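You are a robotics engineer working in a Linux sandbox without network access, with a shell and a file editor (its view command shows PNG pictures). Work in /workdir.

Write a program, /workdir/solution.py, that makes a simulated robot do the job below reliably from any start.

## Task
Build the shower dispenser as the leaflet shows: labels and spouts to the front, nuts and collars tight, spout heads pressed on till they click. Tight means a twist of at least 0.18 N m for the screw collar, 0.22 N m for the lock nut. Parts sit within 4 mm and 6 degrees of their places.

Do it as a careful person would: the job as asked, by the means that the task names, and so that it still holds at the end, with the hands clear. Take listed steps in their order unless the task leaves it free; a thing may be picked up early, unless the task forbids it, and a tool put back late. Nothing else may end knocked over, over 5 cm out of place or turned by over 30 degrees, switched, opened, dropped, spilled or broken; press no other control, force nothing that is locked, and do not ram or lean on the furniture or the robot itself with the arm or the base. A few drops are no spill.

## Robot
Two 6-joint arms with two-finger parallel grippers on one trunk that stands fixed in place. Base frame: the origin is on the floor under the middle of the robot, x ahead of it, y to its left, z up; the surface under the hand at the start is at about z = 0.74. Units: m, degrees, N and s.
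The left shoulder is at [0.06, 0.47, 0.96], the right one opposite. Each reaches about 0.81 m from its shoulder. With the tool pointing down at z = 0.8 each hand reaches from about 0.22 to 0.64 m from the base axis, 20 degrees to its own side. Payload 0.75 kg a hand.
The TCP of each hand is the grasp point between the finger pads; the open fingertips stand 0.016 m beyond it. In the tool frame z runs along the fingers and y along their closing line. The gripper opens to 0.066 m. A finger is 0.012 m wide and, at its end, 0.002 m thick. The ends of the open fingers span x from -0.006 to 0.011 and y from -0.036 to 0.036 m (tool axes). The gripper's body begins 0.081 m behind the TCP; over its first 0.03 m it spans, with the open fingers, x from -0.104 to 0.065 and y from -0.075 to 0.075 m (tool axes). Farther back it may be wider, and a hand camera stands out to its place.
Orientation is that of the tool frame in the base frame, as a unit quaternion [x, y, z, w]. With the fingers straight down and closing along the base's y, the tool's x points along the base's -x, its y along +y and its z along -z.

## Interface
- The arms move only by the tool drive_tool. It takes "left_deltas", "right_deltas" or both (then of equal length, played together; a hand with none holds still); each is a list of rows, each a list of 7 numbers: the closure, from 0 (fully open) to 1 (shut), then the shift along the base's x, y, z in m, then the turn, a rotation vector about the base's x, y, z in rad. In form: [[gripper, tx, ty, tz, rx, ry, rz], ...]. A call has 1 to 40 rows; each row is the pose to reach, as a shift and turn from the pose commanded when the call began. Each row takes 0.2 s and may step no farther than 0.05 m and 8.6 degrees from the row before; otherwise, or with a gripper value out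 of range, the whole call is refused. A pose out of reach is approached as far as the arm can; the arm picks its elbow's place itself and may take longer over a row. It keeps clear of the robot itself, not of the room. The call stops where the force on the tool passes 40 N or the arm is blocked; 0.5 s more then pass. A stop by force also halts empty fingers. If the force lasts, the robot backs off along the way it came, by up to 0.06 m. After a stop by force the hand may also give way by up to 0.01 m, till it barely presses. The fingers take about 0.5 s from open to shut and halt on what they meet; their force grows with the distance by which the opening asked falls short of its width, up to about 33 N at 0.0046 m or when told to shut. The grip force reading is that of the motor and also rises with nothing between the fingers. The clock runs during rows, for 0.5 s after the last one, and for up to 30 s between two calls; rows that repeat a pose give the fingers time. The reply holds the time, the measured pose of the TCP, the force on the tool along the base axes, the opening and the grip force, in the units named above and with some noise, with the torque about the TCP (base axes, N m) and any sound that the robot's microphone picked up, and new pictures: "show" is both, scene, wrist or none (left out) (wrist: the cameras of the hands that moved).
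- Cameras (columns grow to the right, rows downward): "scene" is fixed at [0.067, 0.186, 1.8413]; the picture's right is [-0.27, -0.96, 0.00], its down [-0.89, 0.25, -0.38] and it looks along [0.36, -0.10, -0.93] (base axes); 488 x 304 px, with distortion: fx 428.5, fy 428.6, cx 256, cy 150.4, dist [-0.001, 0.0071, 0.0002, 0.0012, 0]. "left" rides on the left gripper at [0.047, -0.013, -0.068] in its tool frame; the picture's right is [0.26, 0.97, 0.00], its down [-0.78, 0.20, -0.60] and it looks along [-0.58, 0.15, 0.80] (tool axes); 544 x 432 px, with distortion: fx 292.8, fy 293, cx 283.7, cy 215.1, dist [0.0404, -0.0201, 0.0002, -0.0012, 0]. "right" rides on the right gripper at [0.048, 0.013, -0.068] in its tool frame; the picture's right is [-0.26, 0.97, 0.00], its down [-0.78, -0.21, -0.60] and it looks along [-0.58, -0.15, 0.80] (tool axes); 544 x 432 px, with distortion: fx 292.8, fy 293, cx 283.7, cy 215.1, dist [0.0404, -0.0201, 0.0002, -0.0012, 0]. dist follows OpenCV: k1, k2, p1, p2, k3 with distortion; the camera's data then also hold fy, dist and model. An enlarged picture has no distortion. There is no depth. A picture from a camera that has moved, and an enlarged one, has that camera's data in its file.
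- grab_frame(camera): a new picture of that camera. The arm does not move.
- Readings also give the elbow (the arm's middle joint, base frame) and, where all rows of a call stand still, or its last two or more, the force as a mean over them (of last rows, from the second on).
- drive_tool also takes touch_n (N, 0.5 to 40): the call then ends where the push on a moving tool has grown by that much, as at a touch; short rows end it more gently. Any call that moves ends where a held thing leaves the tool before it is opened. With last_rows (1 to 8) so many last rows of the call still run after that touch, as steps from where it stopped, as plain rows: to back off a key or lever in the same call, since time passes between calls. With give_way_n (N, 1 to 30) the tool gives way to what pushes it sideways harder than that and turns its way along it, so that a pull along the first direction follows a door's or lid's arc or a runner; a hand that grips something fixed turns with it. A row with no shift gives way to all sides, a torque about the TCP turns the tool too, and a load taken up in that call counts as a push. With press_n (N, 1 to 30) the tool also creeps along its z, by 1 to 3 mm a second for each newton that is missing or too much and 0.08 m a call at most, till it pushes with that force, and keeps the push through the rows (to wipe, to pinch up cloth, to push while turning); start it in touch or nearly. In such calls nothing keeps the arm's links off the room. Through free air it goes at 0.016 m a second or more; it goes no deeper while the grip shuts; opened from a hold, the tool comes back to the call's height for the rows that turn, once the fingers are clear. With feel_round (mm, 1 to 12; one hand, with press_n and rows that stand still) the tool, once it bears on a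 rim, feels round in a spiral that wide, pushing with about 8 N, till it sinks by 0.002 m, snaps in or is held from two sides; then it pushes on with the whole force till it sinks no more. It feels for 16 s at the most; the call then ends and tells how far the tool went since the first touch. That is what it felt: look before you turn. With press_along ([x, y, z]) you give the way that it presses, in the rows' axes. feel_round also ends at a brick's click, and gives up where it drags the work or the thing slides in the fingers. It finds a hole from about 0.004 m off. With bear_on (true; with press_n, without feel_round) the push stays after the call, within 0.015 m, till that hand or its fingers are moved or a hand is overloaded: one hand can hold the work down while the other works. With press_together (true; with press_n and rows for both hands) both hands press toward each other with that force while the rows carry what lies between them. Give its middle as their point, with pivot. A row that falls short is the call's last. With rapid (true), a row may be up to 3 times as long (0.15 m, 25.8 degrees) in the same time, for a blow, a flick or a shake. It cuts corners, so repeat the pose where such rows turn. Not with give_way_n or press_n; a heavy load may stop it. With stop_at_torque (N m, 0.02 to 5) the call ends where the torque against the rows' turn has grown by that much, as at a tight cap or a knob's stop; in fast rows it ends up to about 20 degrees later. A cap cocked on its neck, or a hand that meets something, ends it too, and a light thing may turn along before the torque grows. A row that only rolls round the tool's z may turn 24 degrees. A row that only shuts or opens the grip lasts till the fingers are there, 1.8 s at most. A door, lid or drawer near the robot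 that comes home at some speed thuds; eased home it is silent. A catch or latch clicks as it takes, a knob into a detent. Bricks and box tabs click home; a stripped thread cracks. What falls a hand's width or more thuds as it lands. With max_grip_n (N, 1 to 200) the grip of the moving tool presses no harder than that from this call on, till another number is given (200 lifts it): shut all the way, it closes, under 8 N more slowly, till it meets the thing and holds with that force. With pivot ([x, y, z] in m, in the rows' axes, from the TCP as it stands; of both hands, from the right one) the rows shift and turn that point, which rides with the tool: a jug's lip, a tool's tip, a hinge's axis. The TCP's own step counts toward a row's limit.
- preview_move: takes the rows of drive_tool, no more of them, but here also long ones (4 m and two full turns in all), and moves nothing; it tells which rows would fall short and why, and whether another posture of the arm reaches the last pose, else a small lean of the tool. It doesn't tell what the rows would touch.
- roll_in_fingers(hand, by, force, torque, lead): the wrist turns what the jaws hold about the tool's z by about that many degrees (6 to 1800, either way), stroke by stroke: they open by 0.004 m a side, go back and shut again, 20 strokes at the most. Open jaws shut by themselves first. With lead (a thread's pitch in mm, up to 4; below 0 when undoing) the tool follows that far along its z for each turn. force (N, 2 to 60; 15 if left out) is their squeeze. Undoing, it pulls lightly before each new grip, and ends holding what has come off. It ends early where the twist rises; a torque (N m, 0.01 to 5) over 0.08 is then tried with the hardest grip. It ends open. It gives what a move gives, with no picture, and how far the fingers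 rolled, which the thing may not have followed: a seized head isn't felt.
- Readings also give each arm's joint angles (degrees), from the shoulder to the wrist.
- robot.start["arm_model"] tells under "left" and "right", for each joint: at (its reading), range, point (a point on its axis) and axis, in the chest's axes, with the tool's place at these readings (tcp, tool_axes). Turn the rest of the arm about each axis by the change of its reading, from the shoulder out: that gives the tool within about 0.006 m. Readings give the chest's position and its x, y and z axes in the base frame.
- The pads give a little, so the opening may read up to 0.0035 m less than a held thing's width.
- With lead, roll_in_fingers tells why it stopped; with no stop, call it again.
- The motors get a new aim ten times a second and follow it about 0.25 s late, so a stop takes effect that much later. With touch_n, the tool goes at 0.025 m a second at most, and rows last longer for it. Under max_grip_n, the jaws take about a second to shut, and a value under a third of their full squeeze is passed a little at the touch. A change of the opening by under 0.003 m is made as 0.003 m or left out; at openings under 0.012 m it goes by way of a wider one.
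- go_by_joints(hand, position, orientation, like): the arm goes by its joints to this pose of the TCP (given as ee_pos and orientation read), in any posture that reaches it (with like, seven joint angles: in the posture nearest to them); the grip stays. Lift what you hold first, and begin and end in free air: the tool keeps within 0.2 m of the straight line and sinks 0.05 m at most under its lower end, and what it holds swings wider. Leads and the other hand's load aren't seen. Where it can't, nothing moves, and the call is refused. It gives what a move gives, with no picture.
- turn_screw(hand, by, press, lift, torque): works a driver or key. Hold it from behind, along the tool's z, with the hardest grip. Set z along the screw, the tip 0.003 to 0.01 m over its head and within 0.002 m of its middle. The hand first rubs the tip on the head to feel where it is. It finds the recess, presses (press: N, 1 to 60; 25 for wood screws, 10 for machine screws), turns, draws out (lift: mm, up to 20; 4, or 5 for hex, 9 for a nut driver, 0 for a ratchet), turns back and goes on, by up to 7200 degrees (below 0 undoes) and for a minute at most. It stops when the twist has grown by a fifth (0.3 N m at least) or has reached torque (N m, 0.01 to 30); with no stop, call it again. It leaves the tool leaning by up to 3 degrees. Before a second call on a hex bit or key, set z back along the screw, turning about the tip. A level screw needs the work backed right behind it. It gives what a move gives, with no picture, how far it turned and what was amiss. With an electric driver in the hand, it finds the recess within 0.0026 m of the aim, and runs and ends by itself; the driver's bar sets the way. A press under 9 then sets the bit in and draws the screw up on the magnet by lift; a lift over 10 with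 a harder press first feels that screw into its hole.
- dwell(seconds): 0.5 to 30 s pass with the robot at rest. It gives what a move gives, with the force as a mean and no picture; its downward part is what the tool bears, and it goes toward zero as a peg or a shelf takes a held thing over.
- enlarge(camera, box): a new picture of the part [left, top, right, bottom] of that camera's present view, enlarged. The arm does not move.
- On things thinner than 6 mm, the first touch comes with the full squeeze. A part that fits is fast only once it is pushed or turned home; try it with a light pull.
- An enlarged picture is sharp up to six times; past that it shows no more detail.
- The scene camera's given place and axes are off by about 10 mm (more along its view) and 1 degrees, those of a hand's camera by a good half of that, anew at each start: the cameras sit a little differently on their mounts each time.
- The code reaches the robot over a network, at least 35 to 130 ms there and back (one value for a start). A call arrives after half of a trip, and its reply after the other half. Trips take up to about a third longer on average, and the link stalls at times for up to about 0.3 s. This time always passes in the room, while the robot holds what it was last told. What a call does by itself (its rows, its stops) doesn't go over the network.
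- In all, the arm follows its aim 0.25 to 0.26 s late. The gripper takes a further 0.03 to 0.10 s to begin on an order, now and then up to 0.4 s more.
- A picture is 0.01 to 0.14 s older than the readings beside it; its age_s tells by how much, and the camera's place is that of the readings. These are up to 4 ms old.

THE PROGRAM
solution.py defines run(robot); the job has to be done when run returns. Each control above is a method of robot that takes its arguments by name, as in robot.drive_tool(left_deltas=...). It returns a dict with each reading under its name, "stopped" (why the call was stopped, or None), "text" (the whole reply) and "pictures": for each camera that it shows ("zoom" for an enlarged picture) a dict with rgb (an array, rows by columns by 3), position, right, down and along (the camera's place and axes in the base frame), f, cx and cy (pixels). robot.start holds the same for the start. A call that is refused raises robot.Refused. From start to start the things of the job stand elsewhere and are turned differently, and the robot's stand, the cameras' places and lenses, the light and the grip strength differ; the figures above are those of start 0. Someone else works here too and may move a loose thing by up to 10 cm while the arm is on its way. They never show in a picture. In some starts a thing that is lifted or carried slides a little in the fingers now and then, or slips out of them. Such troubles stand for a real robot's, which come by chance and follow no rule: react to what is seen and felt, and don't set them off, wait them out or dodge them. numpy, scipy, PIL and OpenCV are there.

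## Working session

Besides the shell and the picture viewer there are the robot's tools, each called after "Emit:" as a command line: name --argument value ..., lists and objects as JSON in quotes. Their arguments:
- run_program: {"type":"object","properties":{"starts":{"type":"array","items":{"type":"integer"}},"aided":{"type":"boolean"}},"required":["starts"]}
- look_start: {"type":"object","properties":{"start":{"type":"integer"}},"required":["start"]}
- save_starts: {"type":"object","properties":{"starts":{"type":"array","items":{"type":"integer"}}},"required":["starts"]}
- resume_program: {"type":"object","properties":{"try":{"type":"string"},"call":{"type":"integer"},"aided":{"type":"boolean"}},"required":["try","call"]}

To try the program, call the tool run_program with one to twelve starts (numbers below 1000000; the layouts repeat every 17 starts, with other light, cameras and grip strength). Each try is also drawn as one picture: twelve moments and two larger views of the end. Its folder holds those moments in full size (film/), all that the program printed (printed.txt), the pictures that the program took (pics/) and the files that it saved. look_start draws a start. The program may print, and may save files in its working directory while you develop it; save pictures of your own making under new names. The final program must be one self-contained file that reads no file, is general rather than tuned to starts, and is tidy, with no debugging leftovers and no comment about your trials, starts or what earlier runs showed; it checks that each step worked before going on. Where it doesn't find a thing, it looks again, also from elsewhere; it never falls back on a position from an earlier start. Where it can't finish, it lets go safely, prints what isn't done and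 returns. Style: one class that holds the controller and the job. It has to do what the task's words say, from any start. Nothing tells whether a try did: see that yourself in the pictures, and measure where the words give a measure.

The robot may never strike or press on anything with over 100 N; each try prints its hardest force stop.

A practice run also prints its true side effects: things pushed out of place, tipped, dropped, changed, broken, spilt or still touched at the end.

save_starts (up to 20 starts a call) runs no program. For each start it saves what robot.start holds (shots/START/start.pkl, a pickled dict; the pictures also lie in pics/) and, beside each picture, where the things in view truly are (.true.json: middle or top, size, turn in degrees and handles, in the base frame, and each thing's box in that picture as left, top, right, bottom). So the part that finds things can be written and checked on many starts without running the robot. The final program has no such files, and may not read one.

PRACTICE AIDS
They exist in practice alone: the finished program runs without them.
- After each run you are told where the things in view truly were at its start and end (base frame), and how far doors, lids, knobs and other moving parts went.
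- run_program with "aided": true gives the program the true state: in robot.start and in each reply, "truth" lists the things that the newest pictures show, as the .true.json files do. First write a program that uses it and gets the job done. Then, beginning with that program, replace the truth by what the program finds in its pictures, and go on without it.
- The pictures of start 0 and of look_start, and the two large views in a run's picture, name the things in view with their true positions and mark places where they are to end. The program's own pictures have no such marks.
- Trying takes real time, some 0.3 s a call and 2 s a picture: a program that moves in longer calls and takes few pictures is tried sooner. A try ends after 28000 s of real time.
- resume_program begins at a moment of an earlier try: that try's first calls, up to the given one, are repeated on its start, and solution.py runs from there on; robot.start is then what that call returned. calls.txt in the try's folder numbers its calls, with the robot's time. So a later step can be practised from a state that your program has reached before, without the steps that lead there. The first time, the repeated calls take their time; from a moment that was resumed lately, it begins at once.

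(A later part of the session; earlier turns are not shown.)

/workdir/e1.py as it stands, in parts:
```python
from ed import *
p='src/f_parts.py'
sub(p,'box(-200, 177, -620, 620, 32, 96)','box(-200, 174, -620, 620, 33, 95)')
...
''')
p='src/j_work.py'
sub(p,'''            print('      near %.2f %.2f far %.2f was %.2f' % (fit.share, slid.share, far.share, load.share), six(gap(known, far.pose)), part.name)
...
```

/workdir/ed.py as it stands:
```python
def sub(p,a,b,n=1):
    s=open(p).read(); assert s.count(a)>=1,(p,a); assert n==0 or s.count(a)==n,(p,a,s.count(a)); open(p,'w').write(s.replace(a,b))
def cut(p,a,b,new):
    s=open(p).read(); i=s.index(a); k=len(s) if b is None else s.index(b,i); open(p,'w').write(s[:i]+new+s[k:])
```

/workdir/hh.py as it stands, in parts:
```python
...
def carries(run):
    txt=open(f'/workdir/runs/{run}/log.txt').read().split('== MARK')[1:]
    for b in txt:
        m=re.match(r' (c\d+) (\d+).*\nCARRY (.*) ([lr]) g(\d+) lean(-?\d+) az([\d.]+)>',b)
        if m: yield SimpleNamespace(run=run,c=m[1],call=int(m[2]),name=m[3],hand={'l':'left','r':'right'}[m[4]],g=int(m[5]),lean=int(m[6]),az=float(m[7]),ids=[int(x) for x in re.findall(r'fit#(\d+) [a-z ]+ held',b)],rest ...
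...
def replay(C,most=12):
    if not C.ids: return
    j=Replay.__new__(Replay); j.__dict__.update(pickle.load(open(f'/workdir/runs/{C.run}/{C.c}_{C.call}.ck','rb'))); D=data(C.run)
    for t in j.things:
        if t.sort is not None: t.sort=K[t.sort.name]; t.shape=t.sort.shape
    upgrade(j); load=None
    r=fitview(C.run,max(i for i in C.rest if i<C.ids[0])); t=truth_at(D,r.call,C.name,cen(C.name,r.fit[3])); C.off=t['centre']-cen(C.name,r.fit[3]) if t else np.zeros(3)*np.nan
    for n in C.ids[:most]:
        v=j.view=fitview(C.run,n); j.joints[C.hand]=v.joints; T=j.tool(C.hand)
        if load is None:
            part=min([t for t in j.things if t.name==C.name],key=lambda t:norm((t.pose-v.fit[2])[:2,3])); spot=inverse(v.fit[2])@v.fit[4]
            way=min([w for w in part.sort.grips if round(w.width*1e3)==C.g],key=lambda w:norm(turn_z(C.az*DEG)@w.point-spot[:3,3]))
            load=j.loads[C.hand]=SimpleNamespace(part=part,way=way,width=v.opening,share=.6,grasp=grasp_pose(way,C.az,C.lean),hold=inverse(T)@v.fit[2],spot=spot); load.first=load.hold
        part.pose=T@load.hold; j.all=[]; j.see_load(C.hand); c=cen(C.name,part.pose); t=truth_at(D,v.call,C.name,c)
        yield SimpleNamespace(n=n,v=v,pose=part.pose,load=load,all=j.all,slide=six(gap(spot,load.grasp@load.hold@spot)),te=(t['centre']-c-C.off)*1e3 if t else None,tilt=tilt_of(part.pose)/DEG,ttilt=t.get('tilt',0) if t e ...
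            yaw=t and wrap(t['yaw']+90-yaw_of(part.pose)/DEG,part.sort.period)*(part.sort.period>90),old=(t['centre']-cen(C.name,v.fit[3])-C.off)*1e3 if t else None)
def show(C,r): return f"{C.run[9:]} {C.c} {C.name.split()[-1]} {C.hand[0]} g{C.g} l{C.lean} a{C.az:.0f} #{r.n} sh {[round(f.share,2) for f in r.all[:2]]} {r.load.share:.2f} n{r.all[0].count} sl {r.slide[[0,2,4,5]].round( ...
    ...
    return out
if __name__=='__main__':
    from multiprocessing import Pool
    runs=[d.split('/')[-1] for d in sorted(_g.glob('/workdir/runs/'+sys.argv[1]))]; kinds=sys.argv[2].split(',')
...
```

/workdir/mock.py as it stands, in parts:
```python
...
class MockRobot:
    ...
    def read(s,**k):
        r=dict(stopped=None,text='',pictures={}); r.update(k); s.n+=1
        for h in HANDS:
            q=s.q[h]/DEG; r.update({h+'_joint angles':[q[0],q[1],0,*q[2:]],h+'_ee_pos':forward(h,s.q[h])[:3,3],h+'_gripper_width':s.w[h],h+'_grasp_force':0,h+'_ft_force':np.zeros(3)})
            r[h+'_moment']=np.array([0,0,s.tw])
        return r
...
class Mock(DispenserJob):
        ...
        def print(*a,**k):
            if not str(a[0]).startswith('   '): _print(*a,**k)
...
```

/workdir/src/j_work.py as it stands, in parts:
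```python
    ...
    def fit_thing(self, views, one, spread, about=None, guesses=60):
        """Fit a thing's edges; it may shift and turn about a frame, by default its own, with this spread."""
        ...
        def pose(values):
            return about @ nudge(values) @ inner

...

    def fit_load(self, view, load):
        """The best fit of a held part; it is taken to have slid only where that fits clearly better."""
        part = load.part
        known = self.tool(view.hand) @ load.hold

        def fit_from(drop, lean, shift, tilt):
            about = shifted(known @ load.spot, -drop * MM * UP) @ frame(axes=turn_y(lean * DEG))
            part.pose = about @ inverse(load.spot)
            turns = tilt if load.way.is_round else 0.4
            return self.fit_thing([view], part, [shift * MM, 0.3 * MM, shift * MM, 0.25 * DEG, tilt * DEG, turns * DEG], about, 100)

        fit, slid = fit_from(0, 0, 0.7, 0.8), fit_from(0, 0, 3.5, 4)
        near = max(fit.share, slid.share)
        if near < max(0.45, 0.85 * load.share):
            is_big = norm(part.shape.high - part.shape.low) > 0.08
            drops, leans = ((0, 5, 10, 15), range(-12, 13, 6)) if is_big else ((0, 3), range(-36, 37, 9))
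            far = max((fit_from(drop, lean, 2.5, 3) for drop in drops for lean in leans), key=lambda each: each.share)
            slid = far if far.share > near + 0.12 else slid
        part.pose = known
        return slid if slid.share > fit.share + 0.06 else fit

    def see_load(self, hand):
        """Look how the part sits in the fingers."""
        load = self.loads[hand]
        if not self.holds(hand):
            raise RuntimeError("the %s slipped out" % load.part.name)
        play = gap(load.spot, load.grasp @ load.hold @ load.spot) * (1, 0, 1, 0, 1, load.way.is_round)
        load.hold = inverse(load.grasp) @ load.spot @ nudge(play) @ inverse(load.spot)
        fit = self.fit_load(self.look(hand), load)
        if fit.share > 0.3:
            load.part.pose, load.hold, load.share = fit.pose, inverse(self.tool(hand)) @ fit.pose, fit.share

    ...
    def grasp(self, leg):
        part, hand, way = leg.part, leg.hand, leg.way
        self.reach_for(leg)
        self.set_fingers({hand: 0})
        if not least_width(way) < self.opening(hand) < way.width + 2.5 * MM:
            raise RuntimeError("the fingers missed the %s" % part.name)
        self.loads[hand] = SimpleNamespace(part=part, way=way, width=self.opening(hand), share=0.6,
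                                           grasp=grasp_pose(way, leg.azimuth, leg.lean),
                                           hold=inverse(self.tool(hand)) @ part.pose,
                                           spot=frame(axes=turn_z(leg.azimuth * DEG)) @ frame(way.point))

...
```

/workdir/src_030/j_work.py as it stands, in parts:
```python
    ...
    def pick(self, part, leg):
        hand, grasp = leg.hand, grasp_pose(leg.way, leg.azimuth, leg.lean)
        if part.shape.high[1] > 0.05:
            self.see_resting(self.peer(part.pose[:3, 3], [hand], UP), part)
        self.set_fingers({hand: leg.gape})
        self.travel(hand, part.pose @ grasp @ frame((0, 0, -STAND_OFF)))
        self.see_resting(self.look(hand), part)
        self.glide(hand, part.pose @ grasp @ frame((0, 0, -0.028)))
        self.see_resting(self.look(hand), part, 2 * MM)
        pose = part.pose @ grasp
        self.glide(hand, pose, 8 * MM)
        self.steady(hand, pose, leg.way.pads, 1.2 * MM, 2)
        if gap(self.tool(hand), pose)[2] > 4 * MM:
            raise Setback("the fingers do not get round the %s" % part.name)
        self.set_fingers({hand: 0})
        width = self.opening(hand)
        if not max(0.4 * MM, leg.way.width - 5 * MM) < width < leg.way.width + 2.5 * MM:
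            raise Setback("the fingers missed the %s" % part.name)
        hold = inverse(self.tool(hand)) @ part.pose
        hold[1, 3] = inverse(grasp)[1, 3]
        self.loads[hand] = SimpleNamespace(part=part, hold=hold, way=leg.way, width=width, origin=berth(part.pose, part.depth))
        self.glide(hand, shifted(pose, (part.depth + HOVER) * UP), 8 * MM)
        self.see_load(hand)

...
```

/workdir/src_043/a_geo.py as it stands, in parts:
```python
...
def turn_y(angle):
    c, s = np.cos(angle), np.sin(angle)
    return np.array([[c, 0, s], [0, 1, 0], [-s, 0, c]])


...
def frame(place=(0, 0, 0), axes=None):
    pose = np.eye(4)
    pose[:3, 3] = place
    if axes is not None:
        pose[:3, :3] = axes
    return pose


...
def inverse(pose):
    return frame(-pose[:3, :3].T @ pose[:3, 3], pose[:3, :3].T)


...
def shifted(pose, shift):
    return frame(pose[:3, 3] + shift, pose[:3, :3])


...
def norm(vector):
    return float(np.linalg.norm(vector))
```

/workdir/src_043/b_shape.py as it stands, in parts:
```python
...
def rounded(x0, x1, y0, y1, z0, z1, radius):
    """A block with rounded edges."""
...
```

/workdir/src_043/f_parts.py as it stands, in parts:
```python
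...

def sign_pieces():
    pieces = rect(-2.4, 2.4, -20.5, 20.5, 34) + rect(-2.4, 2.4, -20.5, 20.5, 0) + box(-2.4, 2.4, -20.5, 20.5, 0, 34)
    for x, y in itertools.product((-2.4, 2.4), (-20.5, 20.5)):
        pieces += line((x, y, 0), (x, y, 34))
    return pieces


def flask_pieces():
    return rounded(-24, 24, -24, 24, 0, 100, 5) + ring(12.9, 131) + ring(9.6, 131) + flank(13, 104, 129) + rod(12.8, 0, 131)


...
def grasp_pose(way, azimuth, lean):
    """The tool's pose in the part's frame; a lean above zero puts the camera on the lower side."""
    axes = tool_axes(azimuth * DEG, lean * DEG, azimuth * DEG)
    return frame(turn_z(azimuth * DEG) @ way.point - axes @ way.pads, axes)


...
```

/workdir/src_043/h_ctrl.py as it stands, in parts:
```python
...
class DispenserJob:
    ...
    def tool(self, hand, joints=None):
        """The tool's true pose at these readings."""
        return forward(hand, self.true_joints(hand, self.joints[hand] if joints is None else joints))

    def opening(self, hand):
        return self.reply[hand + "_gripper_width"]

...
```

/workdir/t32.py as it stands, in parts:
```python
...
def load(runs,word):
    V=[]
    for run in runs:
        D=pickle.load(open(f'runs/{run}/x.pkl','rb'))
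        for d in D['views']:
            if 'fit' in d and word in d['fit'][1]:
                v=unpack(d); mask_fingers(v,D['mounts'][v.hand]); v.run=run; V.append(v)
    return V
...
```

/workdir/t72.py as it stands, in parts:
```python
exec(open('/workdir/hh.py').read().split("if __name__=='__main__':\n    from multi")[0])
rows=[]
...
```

View /workdir/v/a.png

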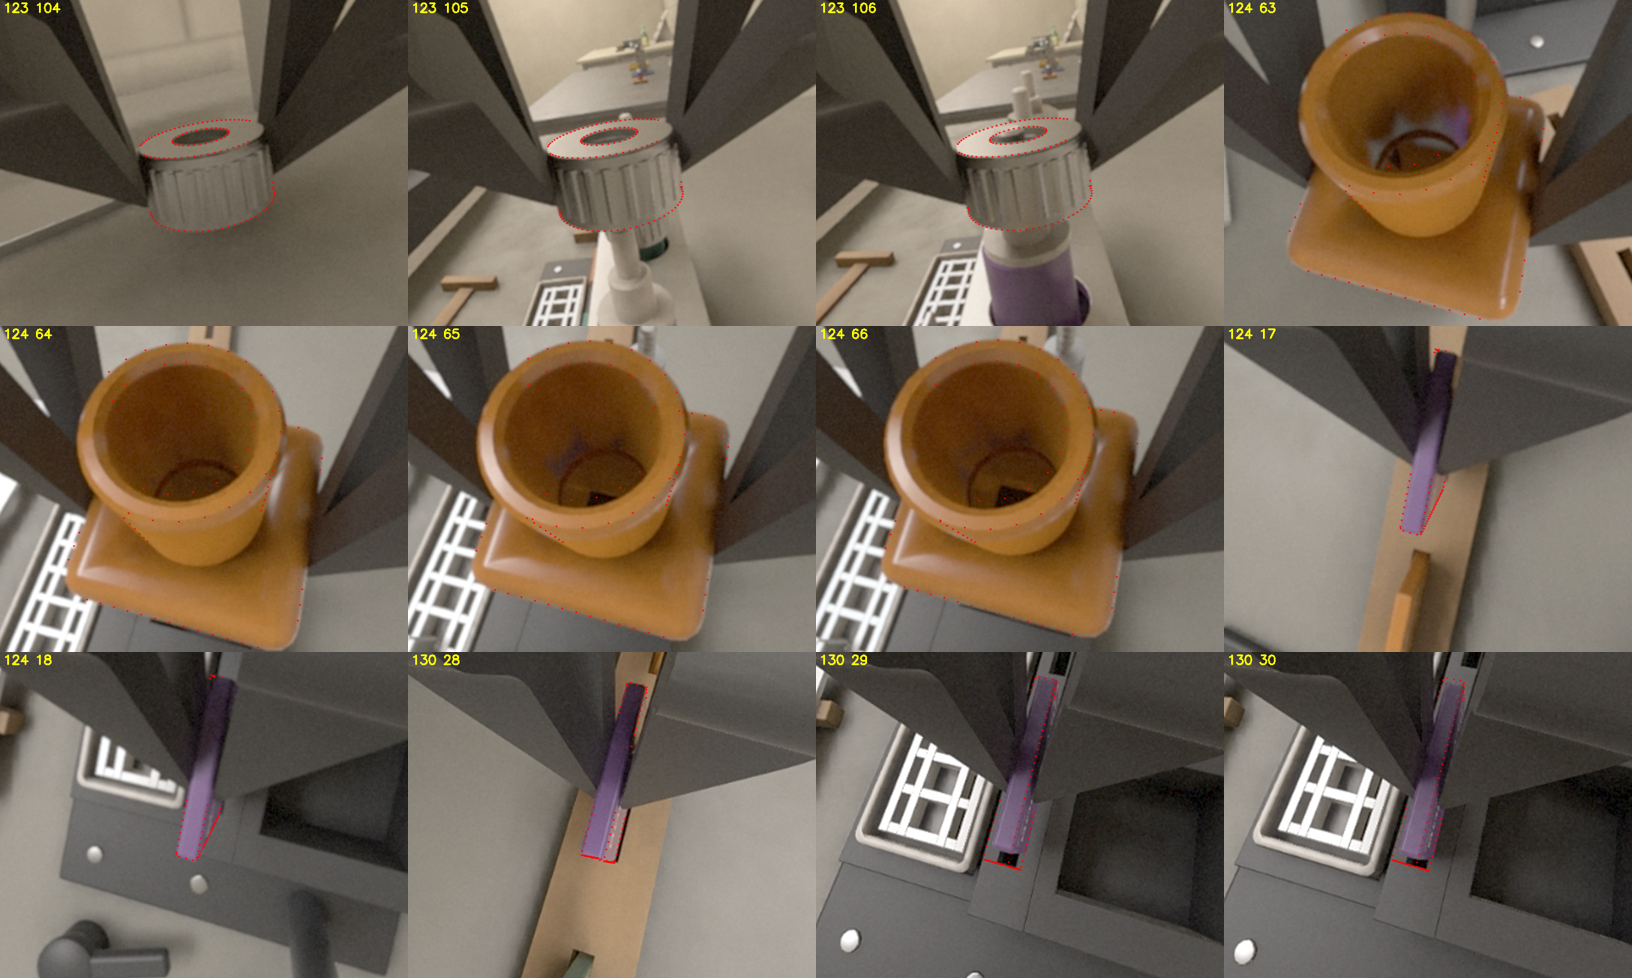

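```bash
cd /workdir && time OMP_NUM_THREADS=1 python hh.py '043_*' pan,grid,sign,flask,yoke,nut,insert,collar,head 6 3.5 | cut -c1-150 | head -60
```

```text
pan 27 z rms new/old 0.88 1.59 tilt err 0.37 yaw 0.56
grid 27 z rms new/old 1.08 1.14 tilt err 0.45 yaw 0.52
sign 98 z rms new/old 2.03 3.68 tilt err 1.58 yaw 0.55
flask 87 z rms new/old 1.00 2.27 tilt err 0.54 yaw 13.78
yoke 19 z rms new/old 0.73 0.69 tilt err 0.47 yaw 0.66
insert 50 z rms new/old 0.60 0.63 tilt err 0.53 yaw 0.00
collar 64 z rms new/old 0.90 1.07 tilt err 0.52 yaw 0.00
head 66 z rms new/old 1.12 1.51 tilt err 1.36 yaw 1.59
117 c05 flask l g48 l-35 a90 #30 sh [0.68, 0.69] 0.68 n79 sl [-0.6 -0.   0.1  0.1] tilt 0/1 te [ 0.2 -0.2  0.2] y91
117 c05 flask l g48 l-35 a90 #31 sh [0.37, 0.73] 0.73 n79 sl [-0.3 -6.3  0.7  0. ] tilt 1/1 te [ 0.8 -0.9  1.5] y90
117 c28 head r g27 l-40 a216 #178 sh [0.36, 0.56] 0.56 n52 sl [1.5 1.5 0.8 1.6] tilt 1/3 te [ 1.4 -2.5 -1.3] y12
118 c03 sign l g5 l-20 a270 #24 sh [0.52, 0.66] 0.66 n63 sl [-3.6  2.4  3.2  0.1] tilt 2/2 te [-4.  -1.4 -4.7] y-1
120 c02 sign l g5 l-20 a90 #20 sh [0.58, 0.71] 0.71 n54 sl [0.8 2.2 1.7 0. ] tilt 1/2 te [-0.2  0.2 -3.9] y1
120 c04 sign l g5 l-20 a90 #31 sh [0.61, 0.68] 0.68 n56 sl [-0.3  4.2  0.2 -0. ] tilt 1/0 te [ 0.5 -0.2 -5. ] y0
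120 c04 sign l g5 l-20 a90 #32 sh [0.56, 0.56] 0.56 n55 sl [-0.1  4.1  0.3  0. ] tilt 1/0 te [ 0.4 -0.1 -4.4] y1
120 c05 sign r g5 l-5 a270 #38 sh [0.61, 0.74] 0.74 n90 sl [-0.4  5.   0.6 -0.1] tilt 0/1 te [-0.3 -0.7 -4.5] y1
122 c03 sign r g41 l-35 a180 #24 sh [0.61, 0.75] 0.75 n82 sl [-4.9  0.7 -3.6 -0.3] tilt 4/0 te [-4.6  0.5  0.3] y-1
122 c03 sign r g41 l-35 a180 #25 sh [0.52, 0.69] 0.69 n86 sl [-4.3  5.5 -3.2 -0.2] tilt 6/2 te [-4.4  0.6 -3.5] y-1
122 c03 sign r g41 l-35 a180 #26 sh [0.39, 0.65] 0.65 n51 sl [-7.3  6.4 -3.7 -0.2] tilt 9/4 te [-7.5  0.4 -3.8] y-0
122 c03 sign r g41 l-35 a180 #27 sh [0.58, 0.59] 0.58 n58 sl [-7.6  6.5 -3.8 -0.2] tilt 9/2 te [-7.2  0.6 -3.9] y-1
122 c03 sign r g41 l-35 a180 #28 sh [0.59, 0.6] 0.59 n60 sl [-7.8  6.5 -3.8 -0.2] tilt 9/2 te [-7.4  0.8 -4.2] y-1
122 c03 sign r g41 l-35 a180 #29 sh [0.61, 0.61] 0.61 n60 sl [-7.8  6.6 -3.8 -0.2] tilt 10/3 te [-7.4  0.4 -3.4] y-0
130 c04 sign l g5 l-15 a270 #29 sh [0.51, 0.64] 0.64 n101 sl [-2.9  5.3  2.2  0.1] tilt 2/1 te [ 0.9  4.8 -5.8] y-0
130 c04 sign l g5 l-15 a270 #30 sh [0.59, 0.61] 0.59 n111 sl [-1.8  5.4  1.7  0.1] tilt 1/3 te [ 1.4  3.4 -5.7] y-0
130 c04 sign l g5 l-15 a270 #31 sh [0.56, 0.58] 0.56 n111 sl [-2.5  5.   1.9  0.2] tilt 0/3 te [ 1.   3.9 -5. ] y0
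130 c08 flask l g48 l-20 a0 #84 sh [0.73, 0.75] 0.73 n79 sl [ 2.  -1.9 -0.8  0. ] tilt 0/0 te [ 2.   3.  -4.6] y-0
130 c24 head r g27 l40 a36 #167 sh [0.54, 0.54] 0.54 n102 sl [-0.6  0.8 -6.   5. ] tilt 1/5 te [-0.5  1.1 -1.3] y-1
130 c25 head r g27 l40 a36 #171 sh [0.52, 0.56] 0.52 n101 sl [-0.9  1.6 -9.6  7.2] tilt 0/8 te [0.2 0.9 0.2] y2
132 c02 sign l g5 l-15 a270 #19 sh [0.49, 0.54] 0.49 n105 sl [-2.3  5.5  0.3  0.3] tilt 1/0 te [-1.8 -2.  -4.3] y-0
132 c02 sign l g5 l-15 a270 #20 sh [0.56, 0.53] 0.56 n112 sl [-2.2  5.7  0.6  0.4] tilt 2/1 te [-1.9 -2.3 -4.3] y-0
real	0m24.876s
user	0m45.788s
sys	0m0.567s
```

```bash
cd /workdir && cat > t73.py <<'E'
exec(open('/workdir/hh.py').read().split("if __name__=='__main__':\n    from multi")[0])
def job2(run):
    out=[]
    for C in carries(run):
        prev=None
        try:
          for r in replay(C,4):
            if abs(r.load.share-r.all[0].share)>1e-9:
                a=r.all[0]; out.append(show(C,r)+' || step '+str(six(gap(a.pose@r.load.spot,r.pose@r.load.spot))[[0,2,4,5]].round(1)))
        except Exception as e: out.append(f'{run} {C.c} {e!r}')
    return out
from multiprocessing import Pool
runs=[d.split('/')[-1] for p in sys.argv[1].split(',') for d in sorted(_g.glob('/workdir/runs/'+p))]
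for l in sum(Pool(2).map(job2,runs,1),[]): print(re.sub(r' +',' ',re.sub(r' sl \[[^\]]*\]','',l)))
E
time OMP_NUM_THREADS=1 python t73.py '037_*,043_*' | cut -c1-150
```

```text
108 c10 nut l g27 l-25 a105 #78 sh [0.52, 0.62] 0.62 n69 tilt 0/None || step [-0.2 1.3 -0.4 -0. ]
108 c12 insert r g14 l60 a60 #92 sh [0.39, 0.46] 0.46 n170 tilt 1/0 te [-1.1 -1.5 -2.9] y0 || step [ 1. -0.3 0.2 0.1]
108 c16 collar l g34 l20 a285 #118 sh [0.52, 0.63] 0.63 n114 tilt 0/0 te [ 0.7 -0.9 -1.5] y0 || step [-0.6 0.5 0.2 0. ]
109 c03 sign l g5 l-20 a90 #26 sh [0.64, 0.75] 0.75 n69 tilt 3/1 te [-0.3 0.1 0.3] y-1 || step [-0.2 0.4 2.7 0.2]
109 c03 sign l g5 l-20 a90 #28 sh [0.49, 0.56] 0.56 n90 tilt 1/0 te [-1.1 0.1 0.3] y-1 || step [ 0.5 -1. -2.8 -0.2]
109 c06 flask r g48 l-40 a180 #49 sh [0.44, 0.73] 0.73 n79 tilt 0/1 te [-4.3 -2.1 2.8] y-1 || step [ 0.6 -4.1 -0.3 -0.1]
109 c07 flask l g48 l35 a0 #54 sh [0.61, 0.69] 0.69 n76 tilt 1/1 te [-0.3 -0.8 -0.7] y0 || step [-0. 1.1 0.2 -0. ]
109 c08 flask l g48 l-15 a90 #63 sh [0.34, 0.79] 0.79 n73 tilt 0/1 te [-1.7 1.7 -0.4] y-0 || step [-0.1 -7.6 -0.4 0.1]
109 c12 nut r g27 l0 a60 #90 sh [0.65, 0.78] 0.78 n66 tilt 1/0 te [-0.8 -0.8 1.1] y-0 || step [ 0.3 -0.6 0.7 -0.1]
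109 c13 insert r g14 l40 a90 #97 sh [0.39, 0.52] 0.52 n154 tilt 2/1 te [-0.5 0.5 1.6] y-0 || step [ 3.3 -1.9 2.1 0.5]
109 c19 collar r g34 l20 a90 #139 sh [0.7, 0.76] 0.76 n111 tilt 0/0 te [-0.5 -0.7 1.2] y-0 || step [ 0.6 -0.4 -0.5 0. ]
109 c20 head r g27 l-40 a210 #146 sh [0.54, 0.7] 0.70 n61 tilt 0/2 te [-0.9 0.6 0.5] y-0 || step [-0.1 -0.4 0.2 4.6]
109 c21 head l g27 l20 a345 #153 sh [0.59, 0.78] 0.78 n106 tilt 2/2 te [ 1.2 0.3 -0.1] y-1 || step [-1.1 0.5 -1.8 0.5]
109 c23 head r g27 l30 a330 #169 sh [0.54, 0.61] 0.61 n106 tilt 1/1 te [ 2.1 -0.3 -2.9] y-1 || step [-1.1 0.9 -1.1 0.6]
110 c00 pan l g2 l-20 a270 #6 sh [0.73, 0.86] 0.86 n76 tilt 0/1 te [2.5 0. 0.3] y1 || step [ 0. -5.6 0.3 0.1]
110 c04 sign l g5 l25 a270 #41 sh [0.64, 0.78] 0.78 n92 tilt 1/1 te [2.8 0.9 0.1] y0 || step [ 0. -1.6 0.5 0.2]
110 c05 sign l g5 l-10 a90 #48 sh [0.57, 0.66] 0.66 n88 tilt 0/0 te [ 0.8 0.2 -0.8] y1 || step [-0. -2.8 -0.8 -0.1]
110 c06 flask l g48 l0 a270 #55 sh [0.44, 0.59] 0.59 n147 tilt 1/1 te [ 1.1 -2. 1.4] y0 || step [ 0. -2.9 -0.3 -0. ]
110 c22 head r g27 l30 a120 #163 sh [0.32, 0.41] 0.41 n71 tilt 2/16 te [ 7.5 5.4 -0.7] y-43 || step [ 0.7 -0.6 1.9 0. ]
110 c23 head r g27 l0 a150 #168 sh [0.7, 0.82] 0.82 n80 tilt 0/1 te [ 0.1 0.7 -1. ] y1 || step [-0.2 0.6 -0.4 0.4]
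111 c08 flask l g48 l-15 a180 #65 sh [0.62, 0.76] 0.76 n73 tilt 1/0 te [ 0.6 -0.1 0.7] y-0 || step [ 0.6 0.1 -1. 0. ]
111 c10 nut l g27 l-40 a90 #84 sh [0.56, 0.73] 0.73 n67 tilt 3/None || step [ 0.3 1.4 2.5 -0.1]
111 c20 head l g27 l30 a15 #153 sh [0.51, 0.59] 0.59 n106 tilt 1/None || step [-1.4 0.9 -0.8 -0.2]
111 c21 head r g27 l50 a15 #159 sh [0.51, 0.61] 0.61 n101 tilt 1/1 te [ 2.5 -0.3 -1.1] y-0 || step [-1.9 0.5 0.4 0.7]
111 c22 head l g27 l30 a330 #166 sh [0.39, 0.6] 0.60 n104 tilt 2/2 te [ 2.3 -0.4 -0.5] y1 || step [-1.4 1.4 0.9 -0.7]
112 c01 grid l g38 l-10 a0 #12 sh [0.17, 0.17] 0.60 n405 tilt 0/0 te [-0.1 -0.6 0.3] y0 || step [-0. -0.1 0.2 -0.1]
112 c01 grid l g38 l-10 a0 #13 sh [0.17, 0.17] 0.60 n405 tilt 0/0 te [-0.1 -0.6 0.3] y0 || step [-0. -0.1 0.2 -0.1]
112 c06 flask l g48 l60 a270 #50 sh [0.61, 0.7] 0.70 n72 tilt 1/0 te [ 1.5 -1.3 -0.9] y-0 || step [-0.5 -1. -0.7 0. ]
112 c24 head r g27 l0 a345 #166 sh [0.8, 0.88] 0.88 n99 tilt 0/1 te [ 0.2 0.1 -0.4] y0 || step [-0.3 0.4 0.2 -0.2]
113 c02 sign l g5 l-15 a270 #19 sh [0.58, 0.65] 0.65 n85 tilt 0/0 te [-0.6 0.5 3. ] y-0 || step [ 0.1 -3.3 -0.1 0. ]
113 c02 sign l g5 l-15 a270 #21 sh [0.58, 0.73] 0.73 n84 tilt 1/0 te [ 0.3 1.4 -3.9] y-0 || step [ 0.2 5. 0.8 -0. ]
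113 c03 sign l g5 l0 a270 #26 sh [0.77, 0.85] 0.85 n82 tilt 0/1 te [-0.3 1.1 1.8] y-0 || step [ 0.5 -1.5 0.4 0. ]
113 c04 sign l g5 l0 a270 #35 sh [0.71, 0.77] 0.77 n84 tilt 1/0 te [ 0.2 -0.7 -0.1] y-0 || step [ 0.6 -1.9 0.5 0. ]
113 c05 flask l g48 l-15 a270 #40 sh [0.61, 0.75] 0.75 n130 tilt 1/0 te [ 1.1 -0.1 0.5] y0 || step [ 0.4 0.2 -0.9 0.3]
113 c08 flask l g48 l10 a180 #63 sh [0.6, 0.73] 0.73 n148 tilt 0/0 te [-1. -0.4 -0.1] y0 || step [ 0.1 -2.3 -0.3 0.2]
113 c10 nut r g27 l0 a45 #76 sh [0.7, 0.86] 0.86 n65 tilt 1/None || step [ 0.3 -0.7 0.6 -0. ]
114 c04 sign l g5 l-5 a270 #35 sh [0.55, 0.63] 0.63 n79 tilt 1/1 te [-3.8 1. -1.9] y-0 || step [-0.2 1.7 0. 0.1]
114 c11 nut r g27 l20 a315 #83 sh [0.63, 0.75] 0.75 n67 tilt 1/None || step [ 0.8 -0.6 0.1 -0. ]
114 c14 insert r g14 l30 a345 #106 sh [0.37, 0.48] 0.48 n197 tilt 1/0 te [2.3 0.8 0.3] y-0 || step [ 0.1 -3. 0.6 -0.1]
114 c21 head l g27 l20 a0 #155 sh [0.39, 0.69] 0.69 n97 tilt 0/0 te [ 0.8 -4. -1.1] y-0 || step [ 0.2 -0.2 -0.2 5.1]
114 c22 head r g27 l-40 a210 #160 sh [0.43, 0.82] 0.82 n61 tilt 2/None || step [-0.1 0.1 2.2 7.2]
114 c22 head r g27 l-40 a210 #162 sh [0.23, 0.72] 0.72 n85 tilt 1/None || step [ 0.7 1. -0.2 -10.6]
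114 c23 head r g27 l40 a0 #167 sh [0.47, 0.59] 0.59 n98 tilt 1/0 te [ 1.8 0.5 -1.8] y1 || step [-1.7 0.6 0.2 -0.7]
115 c05 flask l g48 l-25 a90 #42 sh [0.29, 0.46] 0.70 n67 tilt 0/1 te [-2.9 0. 1.1] y-0 || step [ 0.4 -14.9 -0.5 -0.2]
115 c06 flask l g48 l25 a270 #60 sh [0.28, 0.42] 0.57 n112 tilt 2/2 te [-2.8 0.5 2.2] y-1 || step [ -0. -13.1 1.4 0.1]
116 c03 sign l g5 l-5 a270 #26 sh [0.58, 0.69] 0.69 n88 tilt 1/0 te [0.1 0.1 2.2] y0 || step [ 0.8 -1.3 1.3 -0. ]
116 c05 sign l g5 l25 a90 #40 sh [0.72, 0.8] 0.80 n90 tilt 1/0 te [ 0.4 -2. 1.1] y-0 || step [ 1.5 -1.8 0.9 -0.2]
116 c07 flask l g48 l-20 a270 #54 sh [0.38, 0.68] 0.68 n77 tilt 1/1 te [ 0.1 -0. 0.7] y1 || step [-0.3 5.1 0.1 -0.2]
116 c23 head r g27 l-12 a150 #173 sh [0.73, 0.79] 0.79 n73 tilt 1/0 te [-0.6 0.6 -0.6] y1 || step [-0.1 0.4 0.5 0.1]
116 c24 head r g27 l0 a30 #181 sh [0.7, 0.77] 0.77 n95 tilt 0/1 te [ 0.1 0.4 -0.7] y0 || step [-0.7 0.8 -0.3 -0.2]
117 c03 sign l g5 l-10 a90 #20 sh [0.52, 0.6] 0.60 n86 tilt 0/0 te [-0.1 0.7 -2. ] y0 || step [-0.8 1.7 -0.7 -0.1]
117 c05 flask l g48 l-35 a90 #31 sh [0.37, 0.73] 0.73 n79 tilt 1/1 te [ 0.8 -0.9 1.5] y90 || step [ 1.3 -6.1 -0. 0.1]
117 c06 flask r g48 l-15 a180 #36 sh [0.55, 0.68] 0.68 n140 tilt 1/0 te [-0.5 1. -0.5] y0 || step [-0.1 -4.2 -0.7 0. ]
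117 c08 flask l g48 l-20 a90 #45 sh [0.62, 0.69] 0.69 n74 tilt 1/1 te [ 0.1 1.5 -0.4] y1 || step [ 0.1 0.5 -0.5 -0. ]
117 c21 collar l g34 l30 a75 #109 sh [0.36, 0.72] 0.72 n97 tilt 7/7 te [0.4 0.9 1. ] y-0 || step [-0.3 -0.8 6.6 -1.8]
117 c23 head r g27 l-40 a216 #119 sh [0.49, 0.76] 0.76 n49 tilt 3/None || step [ 0. 0.1 2.8 10.2]
117 c24 head r g27 l50 a24 #124 sh [0.48, 0.56] 0.56 n105 tilt 2/None || step [-2.5 1.2 -2.2 0.8]
117 c25 head r g27 l-40 a216 #139 sh [0.25, 0.84] 0.84 n51 tilt 5/None || step [-0.4 1.5 4.9 10.9]
117 c26 head r g27 l50 a24 #144 sh [0.46, 0.54] 0.54 n104 tilt 2/None || step [-2.7 1.2 -1.9 2.2]
117 c28 head r g27 l-40 a216 #178 sh [0.36, 0.56] 0.56 n52 tilt 1/3 te [ 1.4 -2.5 -1.3] y12 || step [0.2 1.2 0.9 1.6]
117 c28 head r g27 l-40 a216 #179 sh [0.35, 0.71] 0.71 n50 tilt 4/4 te [-2. -0.8 -0.4] y1 || step [0.3 1. 4.2 9.5]
118 c00 pan l g2 l-10 a270 #5 sh [0.48, 0.84] 0.84 n50 tilt 0/0 te [-1.8 -1.8 0.2] y-1 || step [ 0.1 -4.9 -0.3 -0.3]
118 c03 sign l g5 l-20 a270 #23 sh [0.57, 0.75] 0.75 n65 tilt 1/0 te [-0.8 -3.6 -0.3] y-0 || step [-2.9 -0.2 0.8 0. ]
118 c03 sign l g5 l-20 a270 #24 sh [0.52, 0.66] 0.66 n63 tilt 2/2 te [-4. -1.4 -4.7] y-1 || step [-0.3 3. 2.7 0.1]
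118 c08 flask l g48 l-20 a0 #49 sh [0.71, 0.78] 0.78 n75 tilt 0/0 te [-0.1 2.5 1. ] y-0 || step [-0.1 0.3 -0. -0.1]
118 c11 nut r g27 l-25 a15 #64 sh [0.68, 0.81] 0.81 n58 tilt 2/None || step [ 0.2 1.2 -2. -0.1]
119 c03 sign l g5 l0 a90 #22 sh [0.38, 0.47] 0.47 n85 tilt 0/0 te [ 1.4 -0.8 0.6] y1 || step [ 0.5 -2.5 -0.4 0.3]
119 c10 nut l g27 l-25 a15 #57 sh [0.71, 0.78] 0.78 n61 tilt 0/None || step [-0.1 0.9 0.7 -0. ]
119 c10 nut l g27 l-25 a15 #58 sh [0.59, 0.76] 0.76 n62 tilt 2/None || step [-0.2 1.4 -1.1 0. ]
119 c24 head r g27 l30 a336 #129 sh [0.58, 0.67] 0.67 n111 tilt 1/None || step [-1.4 1.2 -1.6 0.6]
120 c02 sign l g5 l-20 a90 #20 sh [0.58, 0.71] 0.71 n54 tilt 1/2 te [-0.2 0.2 -3.9] y1 || step [-0.1 3.3 2. 0. ]
120 c02 sign l g5 l-20 a90 #21 sh [0.67, 0.74] 0.74 n61 tilt 1/2 te [-0.2 0.2 -3.1] y1 || step [ 0.1 -0.8 -0.8 -0. ]
120 c04 sign l g5 l-20 a90 #31 sh [0.61, 0.68] 0.68 n56 tilt 1/0 te [ 0.5 -0.2 -5. ] y0 || step [ 0.3 4.1 0.4 -0. ]
120 c05 sign r g5 l-5 a270 #36 sh [0.53, 0.61] 0.61 n89 tilt 1/0 te [-0.4 -0.6 -0.5] y0 || step [-0.4 1.5 -0.2 0.1]
120 c05 sign r g5 l-5 a270 #38 sh [0.61, 0.74] 0.74 n90 tilt 0/1 te [-0.3 -0.7 -4.5] y1 || step [-0.3 3.7 0.9 0. ]
120 c19 collar r g34 l0 a225 #115 sh [0.61, 0.73] 0.73 n97 tilt 1/None || step [ 0.2 0.1 2.5 -0.2]
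120 c19 collar r g34 l0 a225 #116 sh [0.49, 0.75] 0.75 n102 tilt 5/None || step [ 0.5 0.4 5.4 -0.9]
121 c03 sign l g5 l-5 a270 #23 sh [0.43, 0.56] 0.56 n70 tilt 3/1 te [-7.6 1.2 -2.5] y-1 || step [-1.2 1.9 2.6 0.2]
121 c05 flask l g48 l-20 a90 #35 sh [0.55, 0.64] 0.64 n79 tilt 0/0 te [-0.7 0.5 -0.9] y-1 || step [ 0.1 1. -1.1 0.1]
121 c10 nut l g27 l-25 a180 #61 sh [0.52, 0.81] 0.81 n60 tilt 3/None || step [-0.1 1.4 -2.2 -0. ]
121 c10 nut l g27 l-25 a180 #62 sh [0.55, 0.77] 0.77 n47 tilt 1/None || step [-0.5 2.3 1.4 0. ]
121 c17 collar l g34 l30 a60 #104 sh [0.33, 0.6] 0.60 n96 tilt 7/7 te [ 7.7 -2.6 0.3] y0 || step [-1.4 -0.2 6.3 -2.1]
121 c20 head r g27 l-40 a216 #118 sh [0.36, 0.55] 0.55 n55 tilt 2/None || step [0. 0.9 1.4 1.6]
121 c20 head r g27 l-40 a216 #119 sh [0.53, 0.73] 0.73 n57 tilt 4/None || step [-0.2 -0.7 3.2 11. ]
121 c21 head r g27 l40 a36 #123 sh [0.3, 0.57] 0.57 n108 tilt 5/None || step [-1.9 1.2 -5.9 4.2]
121 c22 head r g27 l30 a12 #129 sh [0.54, 0.64] 0.64 n109 tilt 2/0 te [ 0.8 0.5 -1. ] y-0 || step [-0.7 0.6 -1.3 -0.2]
122 c00 pan l g2 l-30 a270 #5 sh [0.77, 0.87] 0.87 n59 tilt 0/1 te [-2.3 0.3 -1.1] y-0 || step [ 0.1 -4.7 -0.2 -0. ]
122 c02 sign l g5 l-20 a90 #15 sh [0.44, 0.55] 0.55 n81 tilt 0/0 te [-0.5 -2.3 0. ] y-0 || step [ 1.7 -0.3 0.7 0.1]
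122 c03 sign r g41 l-35 a180 #24 sh [0.61, 0.75] 0.75 n82 tilt 4/0 te [-4.6 0.5 0.3] y-1 || step [-4.4 -0.7 -3.8 -0. ]
122 c03 sign r g41 l-35 a180 #25 sh [0.52, 0.69] 0.69 n86 tilt 6/2 te [-4.4 0.6 -3.5] y-1 || step [ 1. 4.5 0.6 -0.1]
122 c03 sign r g41 l-35 a180 #26 sh [0.39, 0.65] 0.65 n51 tilt 9/4 te [-7.5 0.4 -3.8] y-0 || step [-3.1 1.1 -0.5 -0.1]
123 c03 sign l g5 l0 a270 #20 sh [0.71, 0.78] 0.78 n84 tilt 1/1 te [-0.5 1.3 1.9] y1 || step [ 0.6 -1.9 0.6 -0. ]
123 c10 nut l g27 l-25 a30 #59 sh [0.65, 0.72] 0.72 n62 tilt 0/None || step [-0.1 0.6 -0.4 0. ]
123 c11 nut r g27 l10 a195 #63 sh [0.56, 0.68] 0.68 n69 tilt 2/None || step [ 0.8 -0.9 -2. 0.1]
123 c11 nut r g27 l10 a195 #64 sh [0.76, 0.85] 0.85 n68 tilt 2/None || step [-0.1 0.2 1.3 0. ]
123 c16 collar l g34 l-40 a135 #89 sh [0.59, 0.66] 0.66 n108 tilt 1/None || step [ 0.2 0.6 -1.2 -0. ]
124 c09 flask l g48 l-15 a90 #65 sh [0.54, 0.65] 0.65 n72 tilt 4/6 te [-0.6 1.1 1. ] y-0 || step [ 0.2 0.5 -1.4 0. ]
124 c10 flask l g48 l-15 a90 #101 sh [0.65, 0.73] 0.73 n71 tilt 5/5 te [-0.8 0.7 -0.3] y-0 || step [ 0.2 0.9 -1.7 0.1]
124 c11 flask l g48 l-15 a90 #136 sh [0.36, 0.42] 0.69 n73 tilt 1/1 te [1. 1.6 0.8] y-0 || step [ -0.6 -11.8 0.7 -0.1]
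124 c16 insert r g14 l40 a0 #162 sh [0.47, 0.56] 0.56 n194 tilt 0/2 te [ 0.6 3.1 -1. ] y0 || step [ 1.7 -0.8 1.4 0.9]
124 c22 collar r g34 l20 a150 #195 sh [0.34, 0.75] 0.75 n98 tilt 6/6 te [ 0.2 0.5 -0.4] y0 || step [0.1 0.5 5.7 2. ]
130 c04 sign l g5 l-15 a270 #29 sh [0.51, 0.64] 0.64 n101 tilt 2/1 te [ 0.9 4.8 -5.8] y-0 || step [-2.5 5. 2.1 -0. ]
130 c13 yoke l g48 l10 a270 #110 sh [0.46, 0.8] 0.80 n150 tilt 0/1 te [-0.4 -1.4 0.1] y-0 || step [ 0.8 -1.7 -0.6 0. ]
130 c15 nut l g27 l-12 a105 #119 sh [0.47, 0.67] 0.67 n73 tilt 0/None || step [-0.4 1.2 0.9 -0. ]
130 c17 insert r g14 l50 a60 #129 sh [0.4, 0.56] 0.56 n159 tilt 1/0 te [-4.7 -3.7 0.5] y0 || step [ 3.4 -0.9 -1.8 0.2]
130 c17 insert r g14 l50 a60 #130 sh [0.37, 0.56] 0.56 n172 tilt 1/1 te [-0.9 -3.9 -1. ] y0 || step [ 1.2 -1. 1.6 -0.1]
130 c23 collar r g34 l20 a315 #162 sh [0.42, 0.88] 0.88 n99 tilt 6/6 te [-0.2 1.1 -0.8] y-0 || step [-0.6 0.7 5.6 -0.4]
130 c24 head r g27 l40 a36 #166 sh [0.32, 0.57] 0.57 n106 tilt 6/6 te [-1. 1. -1.1] y-1 || step [-0.8 0.4 -6. 5. ]
130 c25 head r g27 l40 a36 #170 sh [0.31, 0.39] 0.54 n106 tilt 9/6 te [0.5 1. 0. ] y2 || step [-1. 0.6 -9.3 7. ]
130 c26 head r g27 l40 a36 #174 sh [0.33, 0.61] 0.61 n107 tilt 8/7 te [ 0.8 0.2 -0.3] y-0 || step [-0.2 0.3 -8.2 5.5]
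130 c28 head l g27 l20 a336 #184 sh [0.65, 0.85] 0.85 n92 tilt 1/1 te [-0.8 -0.7 0.2] y-0 || step [-0.4 0. -1.5 1.1]
132 c02 sign l g5 l-15 a270 #15 sh [0.62, 0.7] 0.70 n104 tilt 2/0 te [-0.7 -3.3 2.5] y-0 || step [-1.4 -2.1 1.9 0. ]
132 c02 sign l g5 l-15 a270 #16 sh [0.46, 0.58] 0.58 n102 tilt 1/1 te [-2.1 -1.4 0. ] y-0 || step [ 0.1 3.4 -0.6 0.1]
132 c02 sign l g5 l-15 a270 #17 sh [0.48, 0.63] 0.63 n108 tilt 1/1 te [-1.2 -2.2 -3.1] y-1 || step [ 0.1 4. -0.6 0.1]
132 c03 sign l g5 l0 a270 #26 sh [0.54, 0.73] 0.73 n106 tilt 1/1 te [-1.4 0.2 0.9] y-0 || step [ 0.9 -4.1 0.6 -0.3]
132 c05 flask l g48 l-25 a90 #36 sh [0.41, 0.81] 0.81 n78 tilt 1/1 te [-3.3 0. 0.8] y-0 || step [-1.3 -6.1 1.3 -0. ]
132 c06 flask l g48 l5 a270 #41 sh [0.59, 0.7] 0.70 n148 tilt 0/0 te [-2.7 -1.7 0.5] y-1 || step [ 0.3 -0.8 0.2 0.2]
real	0m56.013s
user	1m45.005s
sys	0m1.046s
```

```bash
cd /workdir && python - <<'E'
from ed import *
cut('src/j_work.py','''    def fit_load(self''','''    def see_load(self''','''    def fit_load(self, view, load):
        """The best fit of a held part; it is taken to have slid only where that fits clearly better."""
        part = load.part
        known = self.tool(view.hand) @ load.hold @ load.spot

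        def fit_from(drop, lean, shift, tilt):
            about = shifted(known, -drop * MM * UP) @ frame(axes=turn_y(lean * DEG))
            part.pose = about @ inverse(load.spot)
            turns = tilt if load.way.is_round else 0.4
            fit = self.fit_thing([view], part, [shift * MM, 0.3 * MM, shift * MM, 0.25 * DEG, tilt * DEG, turns * DEG], about, 100)
            slide = gap(self.tool(view.hand) @ load.first_hold @ load.spot, fit.pose @ load.spot) / MM
            fit.merit = fit.share - 0.05 * max(0.0, slide[2] - 1.2) - 0.04 * max(0.0, abs(slide[0]) - 2)
            return fit

        fit, slid = fit_from(0, 0, 0.7, 0.8), fit_from(0, 0, 3.5, 4)
        near = max(fit.merit, slid.merit)
        if near < max(0.45, 0.85 * load.share):
            is_big = norm(part.shape.high - part.shape.low) > 0.08
            drops, leans = ((0, 5, 10, 15), range(-12, 13, 6)) if is_big else ((0, 3), range(-36, 37, 9))
            far = max((fit_from(drop, lean, 2.5, 3) for drop in drops for lean in leans), key=lambda each: each.merit)
            slid = far if far.merit > near + 0.12 else slid
        part.pose = self.tool(view.hand) @ load.hold
        return slid if slid.merit > fit.merit + 0.06 else fit

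''')
sub('src/j_work.py','''        self.loads[hand] = SimpleNamespace(part=part, way=way, width=self.opening(hand), share=0.6,
                                           grasp=grasp_pose(way, leg.azimuth, leg.lean),
                                           hold=inverse(self.tool(hand)) @ part.pose,
''','''        hold = inverse(self.tool(hand)) @ part.pose
        self.loads[hand] = SimpleNamespace(part=part, way=way, width=self.opening(hand), share=0.6,
                                           grasp=grasp_pose(way, leg.azimuth, leg.lean), hold=hold, first_hold=hold,
''')
sub('hh.py','load.first=load.hold','load.first_hold=load.hold')
E
cat ed.py; OMP_NUM_THREADS=1 python hh.py '0[34][73]_*' sign 6 3.5 | cut -c1-150 | head -20
cp src/f_parts.py /tmp/f_parts.py
for r in 0.6 1.0; do python - <<E
from ed import *
cut('src/f_parts.py','def sign_pieces','def flask_pieces','''def sign_pieces():
    return rounded(-2.4, 2.4, -20.5, 20.5, 0, 34, $r)


''')
E
OMP_NUM_THREADS=1 python hh.py '0[34][73]_*' sign 6 3.5 | cut -c1-150 | head -12; cp /tmp/f_parts.py src/f_parts.py; done
```

```text
def sub(p,a,b,n=1):
    s=open(p).read(); assert s.count(a)>=1,(p,a); assert n==0 or s.count(a)==n,(p,a,s.count(a)); open(p,'w').write(s.replace(a,b))
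def cut(p,a,b,new):
    s=open(p).read(); i=s.index(a); k=len(s) if b is None else s.index(b,i); open(p,'w').write(s[:i]+new+s[k:])
sign 214 z rms new/old 1.51 2.66 tilt err 0.88 yaw 0.56
113 c02 sign l g5 l-15 a270 #21 sh [0.58, 0.73] 0.73 n84 sl [ 0.1  1.4  0.5 -0.1] tilt 1/0 te [ 0.3  1.4 -3.9] y-0
113 c02 sign l g5 l-15 a270 #22 sh [0.73, 0.74] 0.73 n82 sl [ 0.1  1.5  0.5 -0.1] tilt 1/0 te [ 0.3  1.4 -4. ] y-0
114 c03 sign l g5 l-20 a270 #28 sh [0.63, 0.63] 0.63 n51 sl [ 0.2 -1.  -0.7  0. ] tilt 0/0 te [-5.1  0.6 -4.6] y-1
114 c03 sign l g5 l-20 a270 #29 sh [0.64, 0.63] 0.64 n51 sl [ 0.2 -1.1 -0.6  0. ] tilt 0/0 te [-5.1  0.6 -4.6] y-1
122 c03 sign r g41 l-35 a180 #24 sh [0.61, 0.75] 0.75 n82 sl [-4.9  0.7 -3.6 -0.3] tilt 4/0 te [-4.6  0.5  0.3] y-1
122 c03 sign r g41 l-35 a180 #25 sh [0.52, 0.69] 0.77 n86 sl [-2.2 -4.4 11.  -0.3] tilt 8/2 te [-4.   0.7  6.3] y-1
122 c03 sign r g41 l-35 a180 #26 sh [0.68, 0.81] 0.68 n43 sl [-2.9 -4.4 10.8 -0.1] tilt 6/4 te [-4.6  0.6  6.6] y-1
122 c03 sign r g41 l-35 a180 #27 sh [0.62, 0.72] 0.62 n44 sl [-2.7 -4.5 10.9 -0.1] tilt 6/2 te [-3.6  0.8  6.7] y-1
122 c03 sign r g41 l-35 a180 #28 sh [0.64, 0.6] 0.64 n44 sl [-2.6 -4.5 10.9 -0.2] tilt 5/2 te [-3.4  0.9  6.4] y-1
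122 c03 sign r g41 l-35 a180 #29 sh [0.63, 0.72] 0.63 n44 sl [-2.6 -4.5 10.9 -0.1] tilt 5/3 te [-3.3  0.5  7.2] y-0
sign 214 z rms new/old 1.34 2.66 tilt err 0.75 yaw 0.56
110 c05 sign l g5 l-10 a90 #48 sh [0.79, 0.82] 0.79 n51 sl [-1.5  0.3  0.1  0.1] tilt 0/0 te [ 0.5  0.6 -4.7] y1
110 c05 sign l g5 l-10 a90 #49 sh [0.81, 0.83] 0.81 n51 sl [-1.5  0.1  0.   0. ] tilt 0/0 te [ 0.5  0.7 -4.5] y1
114 c03 sign l g5 l-20 a270 #28 sh [0.73, 0.77] 0.73 n39 sl [ 0.  -0.7 -0.4  0.1] tilt 0/0 te [-5.2  0.8 -5. ] y-1
114 c03 sign l g5 l-20 a270 #29 sh [0.75, 0.76] 0.75 n39 sl [ 0.1 -0.6 -0.2  0.1] tilt 0/0 te [-5.2  0.7 -5. ] y-1
119 c03 sign l g5 l0 a90 #22 sh [0.35, 0.55] 0.64 n50 sl [-1.3 -2.  -7.4 -0. ] tilt 7/0 te [1.4 0.8 0.5] y1
sign 214 z rms new/old 1.44 2.66 tilt err 0.84 yaw 0.57
114 c03 sign l g5 l-20 a270 #28 sh [0.64, 0.69] 0.64 n37 sl [-0.1 -0.5 -0.1  0.1] tilt 0/0 te [-5.1  0.9 -5.1] y-1
114 c03 sign l g5 l-20 a270 #29 sh [0.67, 0.69] 0.67 n37 sl [-0.  -0.5  0.1  0.1] tilt 1/0 te [-5.2  0.9 -5.2] y-1
116 c04 sign r g5 l-10 a90 #35 sh [0.79, 0.77] 0.79 n45 sl [-0.9  2.7 -0.4  0. ] tilt 0/1 te [-1.2 -0.8 -3.6] y1
119 c03 sign l g5 l0 a90 #22 sh [0.4, 0.51] 0.63 n48 sl [-1.4 -1.6 -7.2  0. ] tilt 7/0 te [1.4 0.9 0.1] y1
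120 c02 sign l g5 l-20 a90 #21 sh [0.52, 0.8] 0.80 n36 sl [1.3 1.7 1.3 0. ] tilt 1/2 te [-0.3  0.4 -3.7] y1
```

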